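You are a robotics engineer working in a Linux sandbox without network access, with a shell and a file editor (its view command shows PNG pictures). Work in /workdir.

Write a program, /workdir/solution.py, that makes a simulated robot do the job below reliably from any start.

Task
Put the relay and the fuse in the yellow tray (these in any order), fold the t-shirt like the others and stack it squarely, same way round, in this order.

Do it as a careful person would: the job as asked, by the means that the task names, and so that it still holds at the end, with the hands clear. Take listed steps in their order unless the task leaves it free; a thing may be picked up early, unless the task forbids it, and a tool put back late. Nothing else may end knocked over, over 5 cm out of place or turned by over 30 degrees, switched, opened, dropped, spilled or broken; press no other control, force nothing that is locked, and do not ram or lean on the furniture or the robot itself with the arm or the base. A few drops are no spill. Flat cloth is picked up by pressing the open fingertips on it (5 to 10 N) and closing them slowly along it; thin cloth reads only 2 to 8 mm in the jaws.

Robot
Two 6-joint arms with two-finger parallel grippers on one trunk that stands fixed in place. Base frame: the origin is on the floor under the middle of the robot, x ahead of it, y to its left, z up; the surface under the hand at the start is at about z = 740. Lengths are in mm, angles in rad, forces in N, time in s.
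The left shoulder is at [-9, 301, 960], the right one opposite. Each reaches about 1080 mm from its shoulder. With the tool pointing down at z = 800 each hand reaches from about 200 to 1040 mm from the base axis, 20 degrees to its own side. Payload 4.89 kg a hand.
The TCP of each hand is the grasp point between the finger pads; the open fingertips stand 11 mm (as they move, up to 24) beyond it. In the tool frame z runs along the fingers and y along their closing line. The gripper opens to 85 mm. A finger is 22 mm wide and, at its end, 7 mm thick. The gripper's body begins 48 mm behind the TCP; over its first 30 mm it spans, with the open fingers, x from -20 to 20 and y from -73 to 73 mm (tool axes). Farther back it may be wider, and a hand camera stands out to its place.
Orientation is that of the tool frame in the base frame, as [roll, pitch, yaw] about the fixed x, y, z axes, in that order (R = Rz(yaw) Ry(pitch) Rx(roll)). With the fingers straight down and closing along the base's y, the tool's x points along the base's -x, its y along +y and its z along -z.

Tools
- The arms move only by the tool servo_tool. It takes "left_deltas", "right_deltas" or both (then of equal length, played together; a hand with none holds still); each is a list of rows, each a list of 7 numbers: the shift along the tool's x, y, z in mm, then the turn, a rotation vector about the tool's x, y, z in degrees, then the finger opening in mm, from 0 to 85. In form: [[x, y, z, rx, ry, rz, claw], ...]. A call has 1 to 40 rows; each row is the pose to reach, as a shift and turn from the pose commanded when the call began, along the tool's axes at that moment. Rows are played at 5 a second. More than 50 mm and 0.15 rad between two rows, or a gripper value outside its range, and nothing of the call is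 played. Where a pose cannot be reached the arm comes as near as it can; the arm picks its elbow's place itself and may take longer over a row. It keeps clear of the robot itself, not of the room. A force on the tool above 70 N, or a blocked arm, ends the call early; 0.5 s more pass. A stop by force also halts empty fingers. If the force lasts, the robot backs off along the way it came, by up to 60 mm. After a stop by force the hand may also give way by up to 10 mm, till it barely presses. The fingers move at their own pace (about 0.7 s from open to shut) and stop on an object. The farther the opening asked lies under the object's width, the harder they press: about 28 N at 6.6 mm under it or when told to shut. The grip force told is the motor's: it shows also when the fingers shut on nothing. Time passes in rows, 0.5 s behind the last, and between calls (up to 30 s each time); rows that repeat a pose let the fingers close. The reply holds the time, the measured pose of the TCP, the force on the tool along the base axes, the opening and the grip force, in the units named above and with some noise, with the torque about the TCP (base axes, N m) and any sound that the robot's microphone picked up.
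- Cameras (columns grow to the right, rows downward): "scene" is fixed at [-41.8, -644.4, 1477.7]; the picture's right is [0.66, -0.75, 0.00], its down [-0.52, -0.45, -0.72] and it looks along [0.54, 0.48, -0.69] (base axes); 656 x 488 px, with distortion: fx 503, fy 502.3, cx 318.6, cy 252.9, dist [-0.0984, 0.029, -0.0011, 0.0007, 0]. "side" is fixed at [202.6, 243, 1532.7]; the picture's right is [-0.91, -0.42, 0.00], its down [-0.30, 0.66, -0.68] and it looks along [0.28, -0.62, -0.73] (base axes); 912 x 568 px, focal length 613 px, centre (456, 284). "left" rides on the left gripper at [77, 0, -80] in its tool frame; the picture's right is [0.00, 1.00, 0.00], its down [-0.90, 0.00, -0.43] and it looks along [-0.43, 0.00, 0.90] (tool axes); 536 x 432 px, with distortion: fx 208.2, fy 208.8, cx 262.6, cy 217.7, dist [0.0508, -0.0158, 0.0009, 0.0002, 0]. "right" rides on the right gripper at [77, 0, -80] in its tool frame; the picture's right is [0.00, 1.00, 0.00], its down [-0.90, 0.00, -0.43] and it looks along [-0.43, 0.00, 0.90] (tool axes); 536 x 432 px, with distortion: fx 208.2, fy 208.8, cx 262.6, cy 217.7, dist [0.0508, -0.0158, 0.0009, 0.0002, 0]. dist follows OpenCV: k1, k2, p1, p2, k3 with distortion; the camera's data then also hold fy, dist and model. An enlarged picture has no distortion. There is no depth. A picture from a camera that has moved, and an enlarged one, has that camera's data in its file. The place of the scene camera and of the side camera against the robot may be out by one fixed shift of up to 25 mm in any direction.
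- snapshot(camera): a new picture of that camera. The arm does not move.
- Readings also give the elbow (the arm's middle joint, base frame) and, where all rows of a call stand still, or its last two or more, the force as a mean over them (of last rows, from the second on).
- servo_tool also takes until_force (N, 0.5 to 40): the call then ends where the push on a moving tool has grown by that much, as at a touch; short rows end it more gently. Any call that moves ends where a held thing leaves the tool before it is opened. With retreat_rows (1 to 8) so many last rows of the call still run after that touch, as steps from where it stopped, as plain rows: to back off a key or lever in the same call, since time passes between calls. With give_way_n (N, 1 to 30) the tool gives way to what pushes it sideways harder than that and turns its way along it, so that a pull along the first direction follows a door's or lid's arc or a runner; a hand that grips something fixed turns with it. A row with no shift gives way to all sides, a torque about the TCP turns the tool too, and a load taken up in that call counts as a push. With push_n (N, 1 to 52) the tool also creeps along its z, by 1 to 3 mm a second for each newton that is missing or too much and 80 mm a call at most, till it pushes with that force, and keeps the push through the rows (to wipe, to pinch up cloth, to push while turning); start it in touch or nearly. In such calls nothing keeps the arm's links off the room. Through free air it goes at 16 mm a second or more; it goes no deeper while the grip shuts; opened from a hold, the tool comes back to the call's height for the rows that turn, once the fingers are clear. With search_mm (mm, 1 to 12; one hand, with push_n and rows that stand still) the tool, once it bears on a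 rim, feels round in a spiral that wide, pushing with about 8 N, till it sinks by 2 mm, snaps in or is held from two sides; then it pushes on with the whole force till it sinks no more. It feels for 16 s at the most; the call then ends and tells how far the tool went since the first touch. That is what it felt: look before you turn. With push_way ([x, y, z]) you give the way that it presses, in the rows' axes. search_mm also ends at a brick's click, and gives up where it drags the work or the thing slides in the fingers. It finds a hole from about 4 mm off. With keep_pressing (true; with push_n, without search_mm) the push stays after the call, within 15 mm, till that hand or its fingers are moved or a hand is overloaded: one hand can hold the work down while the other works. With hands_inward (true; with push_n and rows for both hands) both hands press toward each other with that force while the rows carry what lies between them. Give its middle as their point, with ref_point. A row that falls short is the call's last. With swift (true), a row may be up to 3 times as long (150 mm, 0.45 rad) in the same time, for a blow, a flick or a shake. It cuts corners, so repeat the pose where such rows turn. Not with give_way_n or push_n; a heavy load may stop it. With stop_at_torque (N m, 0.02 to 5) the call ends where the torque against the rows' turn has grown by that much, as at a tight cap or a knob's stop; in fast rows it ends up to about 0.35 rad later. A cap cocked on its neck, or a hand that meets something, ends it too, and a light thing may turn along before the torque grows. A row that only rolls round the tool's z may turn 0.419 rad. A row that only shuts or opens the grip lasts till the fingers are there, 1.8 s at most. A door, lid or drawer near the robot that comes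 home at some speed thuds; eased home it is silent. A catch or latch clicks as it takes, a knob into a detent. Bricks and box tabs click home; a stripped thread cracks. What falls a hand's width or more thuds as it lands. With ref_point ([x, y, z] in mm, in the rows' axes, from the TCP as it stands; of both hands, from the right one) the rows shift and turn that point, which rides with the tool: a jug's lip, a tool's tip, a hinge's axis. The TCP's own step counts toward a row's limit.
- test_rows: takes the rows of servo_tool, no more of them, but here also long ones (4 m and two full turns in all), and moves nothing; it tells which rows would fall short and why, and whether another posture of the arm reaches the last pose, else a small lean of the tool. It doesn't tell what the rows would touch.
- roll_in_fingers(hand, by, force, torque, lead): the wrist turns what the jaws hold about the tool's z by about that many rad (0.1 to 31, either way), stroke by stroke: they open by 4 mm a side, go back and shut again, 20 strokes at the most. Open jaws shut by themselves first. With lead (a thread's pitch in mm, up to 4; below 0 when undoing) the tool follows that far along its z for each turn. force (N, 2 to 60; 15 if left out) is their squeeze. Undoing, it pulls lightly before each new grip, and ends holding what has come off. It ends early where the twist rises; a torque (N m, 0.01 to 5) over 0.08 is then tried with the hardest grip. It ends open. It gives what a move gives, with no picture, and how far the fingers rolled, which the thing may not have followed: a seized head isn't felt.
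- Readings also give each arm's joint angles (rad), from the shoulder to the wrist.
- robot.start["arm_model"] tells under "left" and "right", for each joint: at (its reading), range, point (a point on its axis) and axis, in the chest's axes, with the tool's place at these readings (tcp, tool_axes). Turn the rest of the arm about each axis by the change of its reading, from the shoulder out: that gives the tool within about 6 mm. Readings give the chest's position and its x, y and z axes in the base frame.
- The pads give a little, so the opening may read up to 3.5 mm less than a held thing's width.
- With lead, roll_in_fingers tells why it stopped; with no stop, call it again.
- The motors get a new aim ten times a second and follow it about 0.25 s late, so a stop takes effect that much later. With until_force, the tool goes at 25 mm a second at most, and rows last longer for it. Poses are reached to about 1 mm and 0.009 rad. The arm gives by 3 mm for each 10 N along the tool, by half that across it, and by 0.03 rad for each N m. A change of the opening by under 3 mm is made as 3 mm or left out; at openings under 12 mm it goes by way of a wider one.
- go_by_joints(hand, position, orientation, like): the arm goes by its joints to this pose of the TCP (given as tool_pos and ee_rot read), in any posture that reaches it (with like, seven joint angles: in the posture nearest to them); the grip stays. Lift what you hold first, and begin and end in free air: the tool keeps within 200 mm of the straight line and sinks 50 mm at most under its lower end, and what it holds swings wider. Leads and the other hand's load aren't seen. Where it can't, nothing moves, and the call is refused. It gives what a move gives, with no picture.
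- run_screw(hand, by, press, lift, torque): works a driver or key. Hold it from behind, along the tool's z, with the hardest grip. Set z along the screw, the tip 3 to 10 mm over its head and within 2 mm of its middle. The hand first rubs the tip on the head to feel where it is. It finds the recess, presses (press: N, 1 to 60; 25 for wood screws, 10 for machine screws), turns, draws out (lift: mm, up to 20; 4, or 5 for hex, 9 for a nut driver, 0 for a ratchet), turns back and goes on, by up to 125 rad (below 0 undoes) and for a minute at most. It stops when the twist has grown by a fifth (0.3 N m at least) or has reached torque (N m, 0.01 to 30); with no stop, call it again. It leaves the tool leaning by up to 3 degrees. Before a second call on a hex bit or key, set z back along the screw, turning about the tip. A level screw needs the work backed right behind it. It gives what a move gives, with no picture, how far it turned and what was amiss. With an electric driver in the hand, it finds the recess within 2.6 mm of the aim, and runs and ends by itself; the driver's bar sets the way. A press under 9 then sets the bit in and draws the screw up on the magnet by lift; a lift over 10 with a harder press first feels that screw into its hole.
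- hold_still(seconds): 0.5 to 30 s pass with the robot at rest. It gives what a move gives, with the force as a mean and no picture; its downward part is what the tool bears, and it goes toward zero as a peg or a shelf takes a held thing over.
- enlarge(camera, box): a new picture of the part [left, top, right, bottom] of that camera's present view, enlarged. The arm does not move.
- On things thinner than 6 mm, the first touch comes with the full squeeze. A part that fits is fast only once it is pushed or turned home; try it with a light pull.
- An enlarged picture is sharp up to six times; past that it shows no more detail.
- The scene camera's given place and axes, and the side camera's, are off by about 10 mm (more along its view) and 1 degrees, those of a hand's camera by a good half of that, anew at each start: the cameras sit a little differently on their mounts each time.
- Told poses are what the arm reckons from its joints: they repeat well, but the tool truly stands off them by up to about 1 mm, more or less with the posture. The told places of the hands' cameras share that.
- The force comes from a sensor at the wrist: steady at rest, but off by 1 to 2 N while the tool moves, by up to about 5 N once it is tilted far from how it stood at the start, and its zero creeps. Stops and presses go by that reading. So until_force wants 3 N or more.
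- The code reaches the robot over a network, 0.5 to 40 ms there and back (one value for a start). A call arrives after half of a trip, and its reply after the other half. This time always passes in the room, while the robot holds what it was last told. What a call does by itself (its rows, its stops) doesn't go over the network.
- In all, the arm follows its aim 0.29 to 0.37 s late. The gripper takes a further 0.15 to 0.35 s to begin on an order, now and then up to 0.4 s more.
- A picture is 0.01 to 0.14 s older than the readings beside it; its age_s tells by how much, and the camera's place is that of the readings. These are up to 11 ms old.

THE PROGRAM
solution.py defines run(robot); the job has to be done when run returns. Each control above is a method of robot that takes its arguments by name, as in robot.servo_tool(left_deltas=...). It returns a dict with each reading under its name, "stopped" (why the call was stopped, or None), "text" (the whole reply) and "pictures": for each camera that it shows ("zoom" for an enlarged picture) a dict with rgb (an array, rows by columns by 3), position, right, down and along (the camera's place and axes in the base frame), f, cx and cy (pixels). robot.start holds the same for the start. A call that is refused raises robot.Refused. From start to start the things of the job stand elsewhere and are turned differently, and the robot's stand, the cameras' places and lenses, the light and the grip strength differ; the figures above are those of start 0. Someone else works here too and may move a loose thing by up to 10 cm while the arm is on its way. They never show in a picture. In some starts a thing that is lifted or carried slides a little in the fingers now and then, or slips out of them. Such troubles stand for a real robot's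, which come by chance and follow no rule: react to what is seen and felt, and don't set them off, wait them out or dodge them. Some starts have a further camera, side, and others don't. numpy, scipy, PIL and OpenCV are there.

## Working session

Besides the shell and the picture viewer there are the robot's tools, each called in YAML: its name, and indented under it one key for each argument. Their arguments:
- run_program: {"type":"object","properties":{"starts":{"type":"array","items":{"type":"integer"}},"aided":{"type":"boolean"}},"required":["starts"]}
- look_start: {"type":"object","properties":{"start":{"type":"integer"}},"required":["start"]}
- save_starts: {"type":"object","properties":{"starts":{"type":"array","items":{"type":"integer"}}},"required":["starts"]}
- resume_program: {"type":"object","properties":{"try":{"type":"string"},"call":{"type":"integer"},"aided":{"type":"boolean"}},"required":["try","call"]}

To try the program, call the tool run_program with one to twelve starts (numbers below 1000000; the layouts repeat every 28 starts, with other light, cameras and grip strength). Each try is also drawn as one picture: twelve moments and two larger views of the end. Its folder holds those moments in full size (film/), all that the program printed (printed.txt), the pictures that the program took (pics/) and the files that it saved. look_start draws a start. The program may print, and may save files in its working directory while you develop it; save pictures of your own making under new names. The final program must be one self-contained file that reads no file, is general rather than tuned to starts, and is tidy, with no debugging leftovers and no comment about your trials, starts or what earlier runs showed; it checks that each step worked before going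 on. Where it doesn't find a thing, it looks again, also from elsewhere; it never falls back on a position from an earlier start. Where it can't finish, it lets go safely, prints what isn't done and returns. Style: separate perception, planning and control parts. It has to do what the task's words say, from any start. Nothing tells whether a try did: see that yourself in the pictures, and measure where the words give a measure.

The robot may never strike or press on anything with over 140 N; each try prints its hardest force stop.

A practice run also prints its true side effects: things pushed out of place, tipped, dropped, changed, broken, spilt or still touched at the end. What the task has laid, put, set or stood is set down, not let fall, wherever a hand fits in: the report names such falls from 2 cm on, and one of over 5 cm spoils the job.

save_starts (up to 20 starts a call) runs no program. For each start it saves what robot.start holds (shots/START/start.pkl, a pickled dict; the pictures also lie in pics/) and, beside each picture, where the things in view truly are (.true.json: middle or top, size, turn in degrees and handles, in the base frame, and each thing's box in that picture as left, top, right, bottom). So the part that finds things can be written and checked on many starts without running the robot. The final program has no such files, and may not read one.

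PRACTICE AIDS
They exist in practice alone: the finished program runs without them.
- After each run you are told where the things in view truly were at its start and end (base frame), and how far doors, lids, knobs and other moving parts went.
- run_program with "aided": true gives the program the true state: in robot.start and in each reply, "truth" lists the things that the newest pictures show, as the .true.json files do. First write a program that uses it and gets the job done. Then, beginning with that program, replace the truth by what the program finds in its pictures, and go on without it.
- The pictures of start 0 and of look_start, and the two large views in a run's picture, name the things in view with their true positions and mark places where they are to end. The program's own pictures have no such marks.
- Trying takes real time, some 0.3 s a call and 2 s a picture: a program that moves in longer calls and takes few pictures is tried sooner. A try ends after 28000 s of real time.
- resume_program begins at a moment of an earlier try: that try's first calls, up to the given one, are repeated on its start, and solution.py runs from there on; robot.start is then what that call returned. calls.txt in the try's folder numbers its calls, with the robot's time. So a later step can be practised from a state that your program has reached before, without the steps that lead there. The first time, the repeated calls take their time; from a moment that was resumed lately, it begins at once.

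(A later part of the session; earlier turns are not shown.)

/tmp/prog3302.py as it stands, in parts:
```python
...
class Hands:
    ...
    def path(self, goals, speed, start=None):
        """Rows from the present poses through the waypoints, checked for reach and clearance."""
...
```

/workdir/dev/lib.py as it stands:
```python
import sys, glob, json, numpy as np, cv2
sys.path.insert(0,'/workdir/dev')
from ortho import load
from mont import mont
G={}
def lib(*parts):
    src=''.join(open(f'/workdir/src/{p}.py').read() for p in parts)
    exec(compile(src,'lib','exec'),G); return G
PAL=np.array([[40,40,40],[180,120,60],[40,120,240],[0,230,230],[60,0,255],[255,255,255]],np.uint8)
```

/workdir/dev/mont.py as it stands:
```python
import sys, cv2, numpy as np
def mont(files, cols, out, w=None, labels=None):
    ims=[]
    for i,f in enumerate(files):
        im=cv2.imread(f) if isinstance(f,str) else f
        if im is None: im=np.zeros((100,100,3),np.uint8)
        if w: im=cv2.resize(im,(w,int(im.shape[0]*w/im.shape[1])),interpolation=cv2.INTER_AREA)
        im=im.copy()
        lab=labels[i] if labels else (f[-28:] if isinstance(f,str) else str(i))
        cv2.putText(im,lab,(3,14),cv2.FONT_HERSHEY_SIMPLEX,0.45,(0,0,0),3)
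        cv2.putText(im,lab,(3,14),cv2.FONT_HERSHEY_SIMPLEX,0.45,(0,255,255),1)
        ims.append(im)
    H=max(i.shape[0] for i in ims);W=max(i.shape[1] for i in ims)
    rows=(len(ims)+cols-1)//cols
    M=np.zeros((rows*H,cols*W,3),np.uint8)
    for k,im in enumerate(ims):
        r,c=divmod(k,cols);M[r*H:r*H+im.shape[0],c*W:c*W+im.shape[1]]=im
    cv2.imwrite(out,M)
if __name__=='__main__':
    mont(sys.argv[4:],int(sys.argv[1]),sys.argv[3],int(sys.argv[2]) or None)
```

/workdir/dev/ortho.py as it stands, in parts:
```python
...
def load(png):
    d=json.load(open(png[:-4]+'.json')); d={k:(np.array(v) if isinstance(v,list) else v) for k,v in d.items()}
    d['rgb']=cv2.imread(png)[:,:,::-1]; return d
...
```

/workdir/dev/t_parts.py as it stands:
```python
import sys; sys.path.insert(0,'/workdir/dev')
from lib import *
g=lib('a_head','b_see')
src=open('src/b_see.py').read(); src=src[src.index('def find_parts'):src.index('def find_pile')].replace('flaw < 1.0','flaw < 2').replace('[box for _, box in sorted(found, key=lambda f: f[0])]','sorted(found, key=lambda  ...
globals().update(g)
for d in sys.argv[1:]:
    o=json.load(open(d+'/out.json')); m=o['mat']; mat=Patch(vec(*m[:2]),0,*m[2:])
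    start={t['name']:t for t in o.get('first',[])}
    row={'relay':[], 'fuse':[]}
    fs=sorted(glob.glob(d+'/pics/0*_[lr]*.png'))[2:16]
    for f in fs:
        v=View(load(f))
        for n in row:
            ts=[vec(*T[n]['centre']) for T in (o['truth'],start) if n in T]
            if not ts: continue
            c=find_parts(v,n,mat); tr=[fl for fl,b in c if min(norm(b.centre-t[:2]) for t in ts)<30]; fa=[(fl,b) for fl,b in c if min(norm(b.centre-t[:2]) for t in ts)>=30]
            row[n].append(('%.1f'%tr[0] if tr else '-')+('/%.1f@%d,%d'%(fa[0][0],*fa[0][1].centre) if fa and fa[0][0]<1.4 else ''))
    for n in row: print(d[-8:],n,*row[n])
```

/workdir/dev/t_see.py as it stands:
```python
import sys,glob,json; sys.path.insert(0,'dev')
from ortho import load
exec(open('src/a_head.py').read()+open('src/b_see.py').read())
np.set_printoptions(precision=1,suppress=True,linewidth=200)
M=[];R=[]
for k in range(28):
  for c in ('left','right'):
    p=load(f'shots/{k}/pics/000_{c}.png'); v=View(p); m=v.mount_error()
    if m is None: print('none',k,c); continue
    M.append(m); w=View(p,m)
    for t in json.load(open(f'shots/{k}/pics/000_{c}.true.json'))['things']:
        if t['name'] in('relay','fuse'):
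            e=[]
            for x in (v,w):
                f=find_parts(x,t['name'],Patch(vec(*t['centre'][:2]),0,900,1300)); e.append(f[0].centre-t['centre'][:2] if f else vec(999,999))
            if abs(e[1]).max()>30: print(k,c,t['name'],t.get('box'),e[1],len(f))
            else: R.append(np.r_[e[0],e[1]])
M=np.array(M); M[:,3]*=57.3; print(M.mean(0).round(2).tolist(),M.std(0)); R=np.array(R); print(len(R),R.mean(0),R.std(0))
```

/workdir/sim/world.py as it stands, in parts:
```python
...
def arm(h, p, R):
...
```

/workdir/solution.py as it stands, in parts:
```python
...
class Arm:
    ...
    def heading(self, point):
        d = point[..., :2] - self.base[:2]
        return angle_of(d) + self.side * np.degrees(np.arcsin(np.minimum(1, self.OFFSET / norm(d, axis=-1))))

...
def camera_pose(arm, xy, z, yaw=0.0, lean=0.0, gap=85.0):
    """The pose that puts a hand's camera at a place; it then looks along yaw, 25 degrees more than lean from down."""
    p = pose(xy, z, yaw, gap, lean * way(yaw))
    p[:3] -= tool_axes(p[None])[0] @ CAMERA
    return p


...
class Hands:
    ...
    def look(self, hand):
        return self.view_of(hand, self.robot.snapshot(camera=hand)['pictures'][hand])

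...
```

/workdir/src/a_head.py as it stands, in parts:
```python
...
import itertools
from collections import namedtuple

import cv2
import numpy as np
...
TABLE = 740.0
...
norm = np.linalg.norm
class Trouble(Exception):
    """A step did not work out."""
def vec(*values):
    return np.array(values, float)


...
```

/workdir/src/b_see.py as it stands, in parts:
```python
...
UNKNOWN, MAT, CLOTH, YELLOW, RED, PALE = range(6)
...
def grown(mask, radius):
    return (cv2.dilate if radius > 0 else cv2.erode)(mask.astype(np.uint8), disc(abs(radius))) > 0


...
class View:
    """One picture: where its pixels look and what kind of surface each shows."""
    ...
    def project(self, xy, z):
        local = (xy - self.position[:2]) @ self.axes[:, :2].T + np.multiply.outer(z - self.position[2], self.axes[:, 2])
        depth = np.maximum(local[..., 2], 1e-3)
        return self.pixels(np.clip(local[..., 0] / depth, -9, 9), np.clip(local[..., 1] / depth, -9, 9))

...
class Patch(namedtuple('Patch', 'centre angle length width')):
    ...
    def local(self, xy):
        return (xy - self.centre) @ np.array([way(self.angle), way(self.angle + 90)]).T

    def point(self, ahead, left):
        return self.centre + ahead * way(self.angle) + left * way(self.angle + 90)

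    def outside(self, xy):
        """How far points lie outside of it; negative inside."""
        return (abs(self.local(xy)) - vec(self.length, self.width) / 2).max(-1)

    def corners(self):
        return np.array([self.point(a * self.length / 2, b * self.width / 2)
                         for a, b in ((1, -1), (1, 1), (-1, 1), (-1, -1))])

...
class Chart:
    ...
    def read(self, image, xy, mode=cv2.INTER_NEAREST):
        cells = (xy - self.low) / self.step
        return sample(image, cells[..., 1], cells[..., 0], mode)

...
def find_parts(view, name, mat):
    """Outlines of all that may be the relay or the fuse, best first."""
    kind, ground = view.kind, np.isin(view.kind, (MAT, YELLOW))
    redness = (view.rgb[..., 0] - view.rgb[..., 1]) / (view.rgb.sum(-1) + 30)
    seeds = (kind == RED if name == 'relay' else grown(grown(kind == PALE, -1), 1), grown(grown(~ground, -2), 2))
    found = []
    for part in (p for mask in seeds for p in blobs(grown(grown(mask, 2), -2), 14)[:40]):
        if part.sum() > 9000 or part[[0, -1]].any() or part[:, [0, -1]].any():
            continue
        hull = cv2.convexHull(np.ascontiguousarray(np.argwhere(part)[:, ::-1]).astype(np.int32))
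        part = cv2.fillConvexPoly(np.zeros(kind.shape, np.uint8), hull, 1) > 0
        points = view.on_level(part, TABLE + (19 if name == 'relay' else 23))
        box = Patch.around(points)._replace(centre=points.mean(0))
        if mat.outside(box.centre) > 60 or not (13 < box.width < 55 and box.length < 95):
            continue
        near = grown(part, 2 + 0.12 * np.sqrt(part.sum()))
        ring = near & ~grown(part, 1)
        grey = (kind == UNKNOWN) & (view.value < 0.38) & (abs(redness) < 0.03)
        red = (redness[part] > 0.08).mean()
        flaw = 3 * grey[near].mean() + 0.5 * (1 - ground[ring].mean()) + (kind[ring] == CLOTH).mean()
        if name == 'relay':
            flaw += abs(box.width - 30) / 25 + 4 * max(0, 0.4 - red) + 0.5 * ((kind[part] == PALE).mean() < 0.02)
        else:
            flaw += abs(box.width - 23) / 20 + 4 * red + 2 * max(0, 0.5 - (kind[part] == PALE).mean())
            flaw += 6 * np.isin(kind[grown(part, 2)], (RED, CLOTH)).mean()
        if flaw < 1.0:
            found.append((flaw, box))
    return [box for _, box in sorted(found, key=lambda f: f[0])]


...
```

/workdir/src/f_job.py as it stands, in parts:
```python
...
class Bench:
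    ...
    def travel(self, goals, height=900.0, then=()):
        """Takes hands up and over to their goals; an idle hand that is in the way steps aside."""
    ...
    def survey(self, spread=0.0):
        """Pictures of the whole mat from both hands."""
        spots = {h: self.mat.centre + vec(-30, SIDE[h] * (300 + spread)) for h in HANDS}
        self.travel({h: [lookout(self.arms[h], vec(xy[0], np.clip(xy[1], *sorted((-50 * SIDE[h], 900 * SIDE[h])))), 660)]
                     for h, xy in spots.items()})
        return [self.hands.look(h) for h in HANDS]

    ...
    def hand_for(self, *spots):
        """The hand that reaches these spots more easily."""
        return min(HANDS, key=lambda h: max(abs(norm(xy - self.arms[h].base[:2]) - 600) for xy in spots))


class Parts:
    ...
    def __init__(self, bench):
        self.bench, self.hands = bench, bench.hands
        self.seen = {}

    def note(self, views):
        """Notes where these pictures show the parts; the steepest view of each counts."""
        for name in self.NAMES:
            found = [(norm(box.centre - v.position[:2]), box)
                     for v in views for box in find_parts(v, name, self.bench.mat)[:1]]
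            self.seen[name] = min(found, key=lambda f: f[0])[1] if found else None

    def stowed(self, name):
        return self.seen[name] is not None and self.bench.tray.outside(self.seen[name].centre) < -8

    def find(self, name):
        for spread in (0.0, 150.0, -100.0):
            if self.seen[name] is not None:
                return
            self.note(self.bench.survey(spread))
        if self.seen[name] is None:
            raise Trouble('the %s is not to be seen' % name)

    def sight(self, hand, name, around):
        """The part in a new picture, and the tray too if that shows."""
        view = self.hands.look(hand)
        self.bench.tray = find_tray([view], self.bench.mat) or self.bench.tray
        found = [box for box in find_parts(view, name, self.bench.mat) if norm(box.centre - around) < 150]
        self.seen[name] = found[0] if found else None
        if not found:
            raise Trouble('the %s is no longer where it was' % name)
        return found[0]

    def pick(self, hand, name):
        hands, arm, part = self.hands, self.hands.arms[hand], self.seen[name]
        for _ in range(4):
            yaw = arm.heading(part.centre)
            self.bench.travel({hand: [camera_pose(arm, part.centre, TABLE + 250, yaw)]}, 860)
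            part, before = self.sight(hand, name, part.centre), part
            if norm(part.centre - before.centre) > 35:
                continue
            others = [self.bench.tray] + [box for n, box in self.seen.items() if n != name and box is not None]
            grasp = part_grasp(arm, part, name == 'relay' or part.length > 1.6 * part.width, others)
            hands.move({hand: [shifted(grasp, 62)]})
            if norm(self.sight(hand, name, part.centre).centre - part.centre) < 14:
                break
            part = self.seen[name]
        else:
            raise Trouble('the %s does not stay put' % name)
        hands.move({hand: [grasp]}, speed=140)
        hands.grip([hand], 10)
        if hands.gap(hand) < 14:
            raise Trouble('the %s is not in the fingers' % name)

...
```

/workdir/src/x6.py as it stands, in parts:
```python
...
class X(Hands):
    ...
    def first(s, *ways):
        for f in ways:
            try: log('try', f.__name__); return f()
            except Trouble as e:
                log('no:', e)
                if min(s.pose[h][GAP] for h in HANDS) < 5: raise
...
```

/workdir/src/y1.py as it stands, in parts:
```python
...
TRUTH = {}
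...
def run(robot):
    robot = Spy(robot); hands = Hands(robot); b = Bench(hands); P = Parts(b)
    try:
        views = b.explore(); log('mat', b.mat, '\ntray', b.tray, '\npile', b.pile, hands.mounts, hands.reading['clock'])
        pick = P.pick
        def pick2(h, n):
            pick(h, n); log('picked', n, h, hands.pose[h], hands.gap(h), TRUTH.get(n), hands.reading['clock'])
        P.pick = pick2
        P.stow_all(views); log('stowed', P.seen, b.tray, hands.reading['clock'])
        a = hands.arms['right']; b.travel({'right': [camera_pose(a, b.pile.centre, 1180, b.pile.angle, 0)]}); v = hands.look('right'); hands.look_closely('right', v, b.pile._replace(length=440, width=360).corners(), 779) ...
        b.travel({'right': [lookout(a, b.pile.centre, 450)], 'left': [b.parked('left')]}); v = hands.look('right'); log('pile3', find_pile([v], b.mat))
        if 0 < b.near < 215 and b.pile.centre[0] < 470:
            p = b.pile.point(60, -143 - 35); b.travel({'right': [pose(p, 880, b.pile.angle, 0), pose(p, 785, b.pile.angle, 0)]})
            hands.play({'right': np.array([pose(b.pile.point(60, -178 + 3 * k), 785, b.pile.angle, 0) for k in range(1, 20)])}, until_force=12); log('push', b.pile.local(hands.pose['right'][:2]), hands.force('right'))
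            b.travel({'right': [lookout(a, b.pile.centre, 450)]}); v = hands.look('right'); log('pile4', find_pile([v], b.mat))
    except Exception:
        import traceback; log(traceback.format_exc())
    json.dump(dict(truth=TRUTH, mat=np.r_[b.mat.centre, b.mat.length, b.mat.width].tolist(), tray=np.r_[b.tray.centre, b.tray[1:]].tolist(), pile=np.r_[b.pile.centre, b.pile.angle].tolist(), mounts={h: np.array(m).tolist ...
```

```bash
cd /workdir; cat > /tmp/t.py <<'E'
import sys; sys.path.insert(0,'/workdir/dev')
from lib import *
globals().update(lib('a_head','b_see'))
ims=[];lab=[]
for s in (5,10):
    o=json.load(open(f'runs/011_start{s}/out.json')); t=o['truth']['fuse']['centre']; print(o['truth']['fuse'])
    for f in sorted(glob.glob(f'runs/011_start{s}/pics/0*_[lr]*.png'))[2:]:
        v=View(load(f)); u,w=v.project(vec(*t[:2]),770); d=norm(v.position-t); u,w=int(u),int(w)
        if 30<u<500 and 30<w<330 and len(ims)<(8 if s==5 else 16):
            a=np.clip(v.rgb[w-24:w+24,u-24:u+24,::-1],0,255).astype('u1'); b=PAL[v.kind[w-24:w+24,u-24:u+24]]
            ims.append(cv2.resize(np.hstack([a,b]),None,fx=3,fy=3,interpolation=0)); lab.append(f'{s} {f[-13:]} {d:.0f}')
mont(ims,4,'view/a.png',None,lab)
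E
python3 /tmp/t.py; python3 - <<'E'
import json,glob
for k in range(28):
    T={}
    for f in glob.glob(f'/workdir/shots/{k}/pics/*.true.json'):
        for t in json.load(open(f))['things']: T[t['name']]=t
    print(k,[(n,T[n]['centre'],T[n].get('size'),T[n].get('tilt')) for n in ('fuse',) if n in T],[T[n]['centre'] for n in ('relay','orange t-shirt') if n in T])
E
```

```text
{'name': 'fuse', 'centre': [263.0, 252.0, 765.0], 'size': [22.0, 22.0, 50.0], 'yaw': 157.0, 'tilt': 0, 'foot_top_z': [740.0, 790.0]}
{'name': 'fuse', 'centre': [575.0, -114.0, 765.0], 'size': [22.0, 22.0, 50.0], 'yaw': 175.0, 'tilt': 0, 'foot_top_z': [740.0, 790.0]}
0 [('fuse', [370.0, -205.0, 765.0], [22.0, 22.0, 50.0], 0)] [[383.0, -77.0, 758.0], [533.0, -529.0, 785.0]]
1 [('fuse', [502.0, -245.0, 765.0], [22.0, 22.0, 50.0], 0)] [[390.0, -70.0, 758.0], [562.0, -547.0, 785.0]]
2 [('fuse', [657.0, -46.0, 765.0], [22.0, 22.0, 50.0], 0)] [[602.0, 146.0, 758.0], [885.0, -199.0, 785.0]]
3 [('fuse', [642.0, 184.0, 765.0], [22.0, 22.0, 50.0], 0)] [[652.0, 81.0, 758.0], [956.0, -98.0, 785.0]]
4 [('fuse', [353.0, -103.0, 765.0], [22.0, 22.0, 50.0], 0)] [[396.0, 43.0, 758.0], [611.0, -171.0, 785.0]]
5 [('fuse', [263.0, 252.0, 765.0], [22.0, 22.0, 50.0], 0)] [[418.0, 399.0, 758.0], [618.0, -68.0, 785.0]]
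6 [('fuse', [478.0, 36.0, 765.0], [22.0, 22.0, 50.0], 0)] [[239.0, 64.0, 758.0], [570.0, -234.0, 785.0]]
7 [('fuse', [518.0, -92.0, 765.0], [22.0, 22.0, 50.0], 0)] [[476.0, 233.0, 758.0], [754.0, -235.0, 785.0]]
8 [('fuse', [433.0, 370.0, 765.0], [22.0, 22.0, 50.0], 0)] [[580.0, 264.0, 758.0], [746.0, 93.0, 785.0]]
9 [('fuse', [596.0, 100.0, 765.0], [22.0, 22.0, 50.0], 0)] [[662.0, -80.0, 758.0], [826.0, -227.0, 785.0]]
10 [('fuse', [575.0, -114.0, 765.0], [22.0, 22.0, 50.0], 0)] [[434.0, -175.0, 758.0], [752.0, -612.0, 785.0]]
11 [('fuse', [557.0, -388.0, 765.0], [22.0, 22.0, 50.0], 0)] [[727.0, -333.0, 758.0], [860.0, -689.0, 785.0]]
12 [('fuse', [651.0, 127.0, 765.0], [22.0, 22.0, 50.0], 0)] [[581.0, 163.0, 758.0], [878.0, -174.0, 785.0]]
13 [('fuse', [776.0, 85.0, 765.0], [22.0, 22.0, 50.0], 0)] [[636.0, 82.0, 758.0], [840.0, -154.0, 785.0]]
14 [('fuse', [632.0, -24.0, 765.0], [22.0, 22.0, 50.0], 0)] [[697.0, 131.0, 758.0], [833.0, -137.0, 785.0]]
15 [('fuse', [427.0, -60.0, 765.0], [22.0, 22.0, 50.0], 0)] [[281.0, 80.0, 758.0], [493.0, -345.0, 785.0]]
16 [('fuse', [539.0, 212.0, 765.0], [22.0, 22.0, 50.0], 0)] [[523.0, 38.0, 758.0], [716.0, -181.0, 785.0]]
17 [('fuse', [623.0, 175.0, 765.0], [22.0, 22.0, 50.0], 0)] [[505.0, 166.0, 758.0], [727.0, -170.0, 785.0]]
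18 [('fuse', [448.0, 91.0, 765.0], [22.0, 22.0, 50.0], 0)] [[377.0, 116.0, 758.0], [687.0, -250.0, 785.0]]
19 [('fuse', [677.0, 178.0, 765.0], [22.0, 22.0, 50.0], 0)] [[563.0, 332.0, 758.0], [779.0, -174.0, 785.0]]
20 [('fuse', [331.0, 95.0, 765.0], [22.0, 22.0, 50.0], 0)] [[368.0, 305.0, 758.0], [530.0, -185.0, 785.0]]
21 [('fuse', [668.0, 19.0, 765.0], [22.0, 22.0, 50.0], 0)] [[732.0, 38.0, 758.0], [849.0, -161.0, 785.0]]
22 [('fuse', [391.0, 82.0, 765.0], [22.0, 22.0, 50.0], 0)] [[290.0, 170.0, 758.0], [590.0, -113.0, 785.0]]
23 [('fuse', [532.0, 270.0, 765.0], [22.0, 22.0, 50.0], 0)] [[523.0, 120.0, 758.0], [697.0, -220.0, 785.0]]
24 [('fuse', [319.0, 136.0, 765.0], [22.0, 22.0, 50.0], 0)] [[269.0, 185.0, 758.0], [588.0, -281.0, 785.0]]
25 [('fuse', [395.0, -23.0, 765.0], [22.0, 22.0, 50.0], 0)] [[273.0, 162.0, 758.0], [517.0, -272.0, 785.0]]
26 [('fuse', [280.0, 318.0, 765.0], [22.0, 22.0, 50.0], 0)] [[424.0, 200.0, 758.0], [561.0, -129.0, 785.0]]
27 [('fuse', [702.0, -49.0, 765.0], [22.0, 22.0, 50.0], 0)] [[556.0, -41.0, 758.0], [798.0, -227.0, 785.0]]
```

View /workdir/view/a.png

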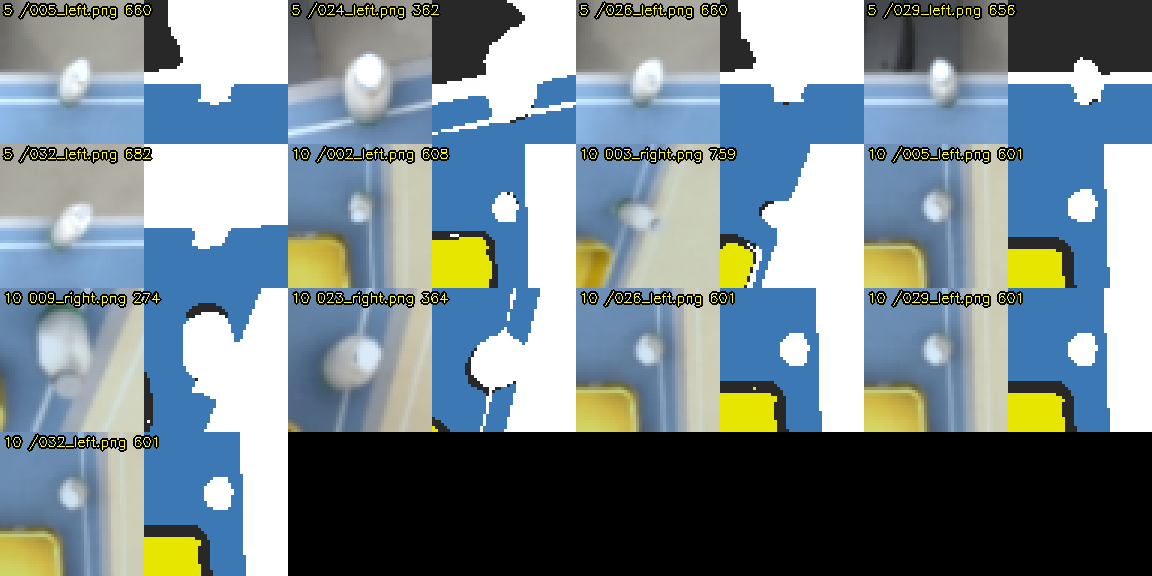

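```bash
cd /workdir; python3 - <<'E'
s=open('src/b_see.py').read()
s=s.replace("""    seeds = (kind == RED if name == 'relay' else grown(grown(kind == PALE, -1), 1), grown(grown(~ground, -2), 2))
""","""    enclosed = grown(grown(ground, 22), -23)
    seeds = (kind == RED if name == 'relay' else grown(grown((kind == PALE) & enclosed, -1), 1),
             grown(grown(~ground & enclosed, -2), 2))
""")
open('src/b_see.py','w').write(s)
E
python3 dev/t_parts.py runs/011_start* | grep fuse; python3 dev/t_see.py | grep -v None | tail -32 | tr '\n' ';' | cut -c1-2000
```

```text
1_start0 fuse 0.0/1.2@818,-14 0.1/0.8@831,-42 0.1/1.4@820,-18 0.2/1.1@834,-39 0.0/1.3@819,-17 -/0.8@835,-48 0.1 0.1/1.1@836,-41 0.1 -/1.2@451,-31 0.1/1.4@493,-31 0.0 -/1.2@451,-31 0.1
1_start1 fuse 0.2 0.0 0.1/0.8@816,-11 0.1 0.1/0.8@815,-16 0.0 0.0/1.1@817,-11 0.0 0.1/0.8@816,-11 0.1 0.0/0.6@932,-228 -/1.1@452,-9 0.1 0.1/0.7@927,-235
_start10 fuse 0.0/1.1@705,-193 0.5 0.0 -/1.3@691,-207 0.2/0.7@597,-198 0.4/0.9@594,-187 - 0.2 0.0 - 0.0/1.2@968,-161 - 0.0/1.3@968,-161 -/1.3@667,-202
_start11 fuse 0.1/0.7@1092,-169 0.1/1.0@693,-183 0.1 0.0/0.7@1063,-176 - - - - - - - - - -
1_start2 fuse 0.1/1.2@1064,222 0.1 0.1 0.1 0.0 -/0.8@687,220 - 0.0 0.1 0.0 0.1/1.2@1062,215 - 0.0 0.0
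1_start3 fuse 0.1/0.7@1162,265 0.0 0.1/0.8@1172,275 -/0.8@1179,242 0.0/0.5@1170,271 - 0.1/1.2@1171,283 - 0.0/1.3@806,253 0.0 -/0.8@1167,275 0.1/0.9@1174,270 -/0.9@1167,255 0.1
1_start4 fuse 0.0/1.1@858,220 0.1/1.1@874,223 0.0/0.9@857,211 0.1/1.2@874,222 0.0 0.1 0.0/0.6@836,193 0.1 0.0/0.9@834,192 0.0 0.0/0.7@835,192 0.1 0.0 0.1
1_start5 fuse -/1.2@443,180 -/1.1@826,359 -/0.7@823,368 - - - - - -/0.9@822,367 - -/1.3@820,375 - -/1.2@826,364 -
1_start6 fuse 0.1/1.0@770,232 0.0 0.2/0.9@775,224 0.2/0.8@813,-231 0.1/0.6@398,200 0.3 - 0.1/1.0@734,199 0.1/1.1@775,225 0.2/0.8@199,-160 0.2/0.6@826,-173 - 0.1/1.1@778,222 0.1/0.6@805,-124
1_start7 fuse 0.0/1.0@972,210 0.1/1.2@961,219 0.0/1.1@976,208 0.0 - -/0.9@594,198 - 0.0 0.0/1.3@977,204 0.0 0.2/1.4@973,219 - 0.1/1.3@980,202 0.1/1.3@960,209
1_start8 fuse 0.2/0.6@957,525 0.2 0.1/0.9@963,520 -/1.1@971,506 - - 0.1/1.2@961,519 - - 0.1 - - 0.1/0.8@970,507 -
1_start9 fuse 0.1 0.1 0.2 -/0.7@1127,274 - - 0.0/0.5@1116,258 - - 0.0/0.4@1115,258 - - 0.1/0.5@1116,258 -
0 left fuse [107, -1, 142, 33] [999. 999.] 0;0 right relay [520, 79, 544, 101] [999. 999.] 0;4 left fuse [66, -6, 107, 26] [999. 999.] 0;4 right relay [460, -10, 508, 21] [999. 999.] 0;11 right relay [343, 268, 359, 285] [999. 999.] 0;12 right relay [495, 115, 536, 136] [999. 999.] 0;13 left fuse [159, 264, 175, 275] [999. 999.] 0;15 left fuse [94, -11, 123, 5] [999. 999.] 0;15 right fuse [488, 8, 536, 38] [999. 999.] 0;16 left relay [10, -10, 68, 23] [999. 999.] 0;16 left fuse [179, -2, 206, 36] [999. 999.] 0;17 right relay [521, 47, 543, 72] [999. 999.] 0;17 right fuse [496, 134, 538, 149] [999. 999.] 0;18 left relay [137, -11, 158, 3] [999. 999.] 0;18 right relay [517, 30, 543, 62] [999. 999.] 0;20 left relay [247, -10, 273, 18] [999. 999.] 0;20 right relay [529, 44, 543, 66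] [999. 999.] 0;22 left fuse [139, -11, 151, -6] [999. 999.] 0;22 right relay [450, -11, 480, 3] [999. 999.] 0;24 right relay [473, -10, 487, -2] [999. 999.] 0;[-0.34, -0.03, 0.05, 0.0] [3.2 3.8 6.4 0.4];71 [-1.  -0.3 -0.9 -1.4] [5.7 7.5 3.  4.1];
```

```bash
cd /workdir; python3 - <<'E'
s=open('src/b_see.py').read()
s=s.replace('''    """Outlines of all that may be the relay or the fuse, best first."""''','''    """All that may be the relay or the fuse, as (flaw, outline), best first."""''')
s=s.replace("""        if flaw < 1.0:
            found.append((flaw, box))
    return [box for _, box in sorted(found, key=lambda f: f[0])]""","""        if flaw < 0.75:
            found.append((flaw + norm(box.centre - view.position[:2]) / 2000, box))
    return sorted(found, key=lambda f: f[0])""")
s=s.replace("""    def corners(self):""","""    def nearest(self, xy, margin):
        \"\"\"The nearest point that lies inside by a margin.\"\"\"
        half = vec(self.length, self.width) / 2 - margin
        return self.point(*np.clip(self.local(xy), -half, half))

    def corners(self):""")
open('src/b_see.py','w').write(s)
s=open('src/f_job.py').read()
s=s.replace("""        self.seen = {}
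""","""        self.seen, self.mistaken = {}, []
""")
old=s[s.index('    def note(self'):s.index('    def stowed')]
s=s.replace(old,'''    def note(self, views, names=NAMES):
        """Notes where these pictures show the parts; the clearest sight of each counts."""
        for name in names:
            found = [(flaw + 0.4 * sum(norm(box.centre - xy) < 40 for xy in self.mistaken), box)
                     for view in views for flaw, box in find_parts(view, name, self.bench.mat)]
            flaw, box = min(found, key=lambda f: f[0], default=(np.inf, None))
            self.seen[name] = box if flaw < 0.8 else None

''')
old=s[s.index('    def find(self'):s.index('    def sight')]
s=s.replace(old,'''    def find(self, name):
        """Looks over the mat, then along its edges from outside."""
        bench, mat = self.bench, self.bench.mat
        if self.seen[name] is None:
            self.note(bench.survey(), [name])
        for ahead, left in ((-1, 0.75), (-1, 0.3), (-0.2, 1.05), (-0.3, 0.4), (-1, -0.2), (0.3, 0.6)):
            if self.seen[name] is not None:
                return
            xy = mat.point(ahead * (mat.length / 2 + 20), left * mat.width / 2)
            hand = bench.hand_for(xy)
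            with suppress(Trouble):
                bench.travel({hand: [camera_pose(bench.arms[hand], xy, TABLE + 380, bench.arms[hand].heading(xy))]})
                self.note([self.hands.look(hand)], [name])
        if self.seen[name] is None:
            raise Trouble('the %s is not to be seen' % name)

''')
s=s.replace("""        found = [box for box in find_parts(view, name, self.bench.mat) if norm(box.centre - around) < 150]
        self.seen[name] = found[0] if found else None
        if not found:
""","""        found = [box for _, box in find_parts(view, name, self.bench.mat) if norm(box.centre - around) < 150]
        self.seen[name] = found[0] if found else None
        if not found:
            self.mistaken.append(around)
""")
s=s.replace("""            yaw = arm.heading(part.centre)
            self.bench.travel({hand: [camera_pose(arm, part.centre, TABLE + 250, yaw)]}, 860)
""","""            eye = 2 * part.centre - self.bench.mat.nearest(part.centre, 40 if name == 'fuse' else 0)
            self.bench.travel({hand: [camera_pose(arm, eye, TABLE + 250, arm.heading(eye))]}, 860)
""")
open('src/f_job.py','w').write(s)
s=open('src/a_head.py').read()
s=s.replace("from collections import namedtuple\n","from collections import namedtuple\nfrom contextlib import suppress\n")
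open('src/a_head.py','w').write(s)
s=open('src/y1.py').read()
s=s.replace("        pick = P.pick\n","        FIRST = list(TRUTH.values()); pick = P.pick\n").replace("dict(truth=TRUTH,","dict(first=FIRST, truth=TRUTH,")
open('src/y1.py','w').write(s)
E
cat src/{a_head,b_see,c_kin,d_plan,e_ctl,f_job,y1}.py > solution.py; python3 sim/run.py solution.py 5,10 aided=1 2>&1 | tail -5; cat /tmp/s/5/log.txt /tmp/s/10/log.txt | cut -c1-200 | tail -30
```

```text
5: {ok: False, edges: [-17.0, -33.0, 691.0, -582.0], top: 127, fill: 0.0, front: True, neck: [21.0, 793.0], tray: [False, False], t: 16, awake: 16, clear: 54} real 13 [] 
10: {ok: False, edges: [67.0, -41.0, 420.0, -334.0], top: 96, fill: 0.39, front: True, neck: [111.0, 231.0], tray: [True, True], t: 38, awake: 25, clear: 59} real 20 [] 
mat Patch(centre=array([ 592.5, -282.5]), angle=0.0, length=np.float64(705.0), width=np.float64(1195.0)) 
tray Patch(centre=array([414. , 228.4]), angle=-44.004737854003906, length=177.15106201171875, width=135.49118041992188) 
pile Patch(centre=array([ 469. , -661.5]), angle=np.float64(-12.955591846320093), length=372.0, width=286.0) {'left': [array([ 0.2,  2. , -1.8, -0. ]), array([ 0.2,  2. , -1.7, -0. ]), array([ 0.1,  2
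Traceback (most recent call last):
  File "/tmp/prog4832.py", line 818, in run
    P.stow_all(views); log('stowed', P.seen, b.tray, hands.reading['clock'])
    ~~~~~~~~~~^^^^^^^
  File "/tmp/prog4832.py", line 772, in stow_all
    self.find(name)
    ~~~~~~~~~^^^^^^
  File "/tmp/prog4832.py", line 704, in find
    raise Trouble('the %s is not to be seen' % name)
<run_path>.Trouble: the relay is not to be seen

mat Patch(centre=array([ 745. , -697.5]), angle=0.0, length=np.float64(720.0), width=np.float64(1195.0)) 
tray Patch(centre=array([ 682.2, -195.5]), angle=-0.11704254150390625, length=174.43112182617188, width=134.65695190429688) 
pile Patch(centre=array([ 654.5, -992.2]), angle=np.float64(-1.798044147686589), length=372.0, width=286.0) {'left': [array([ 0.1,  1.7, -2.2,  0. ]), array([ 0.1,  1.7, -2.2,  0. ]), array([ 0.1,  1.
picked relay right [ 434.2 -174.5  767.6   15.7    0.     0.    10. ] 27.0 {'name': 'relay', 'centre': [433.89144628713194, -174.61472416009386, 758.5006453929549], 'yaw': np.float64(-72.9999999999994
   stop 16 force
picked fuse right [ 575.3 -115.6  767.6  -11.5    0.     0.    10. ] 21.0 {'name': 'fuse', 'centre': [574.6769156024868, -115.58873103608067, 765.5186029879317], 'yaw': np.float64(174.99999999884926)}
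   stop 30 force
stowed {'relay': Patch(centre=array([ 729.4, -191.3]), angle=8.14460563659668, length=36.55893325805664, width=32.26335144042969), 'fuse': Patch(centre=array([ 654.9, -193.2]), angle=8.095973014831543
pile2 None
pile3 Patch(centre=array([ 656.2, -993.8]), angle=np.float64(-1.339288441759771), length=372.0, width=286.0)
```

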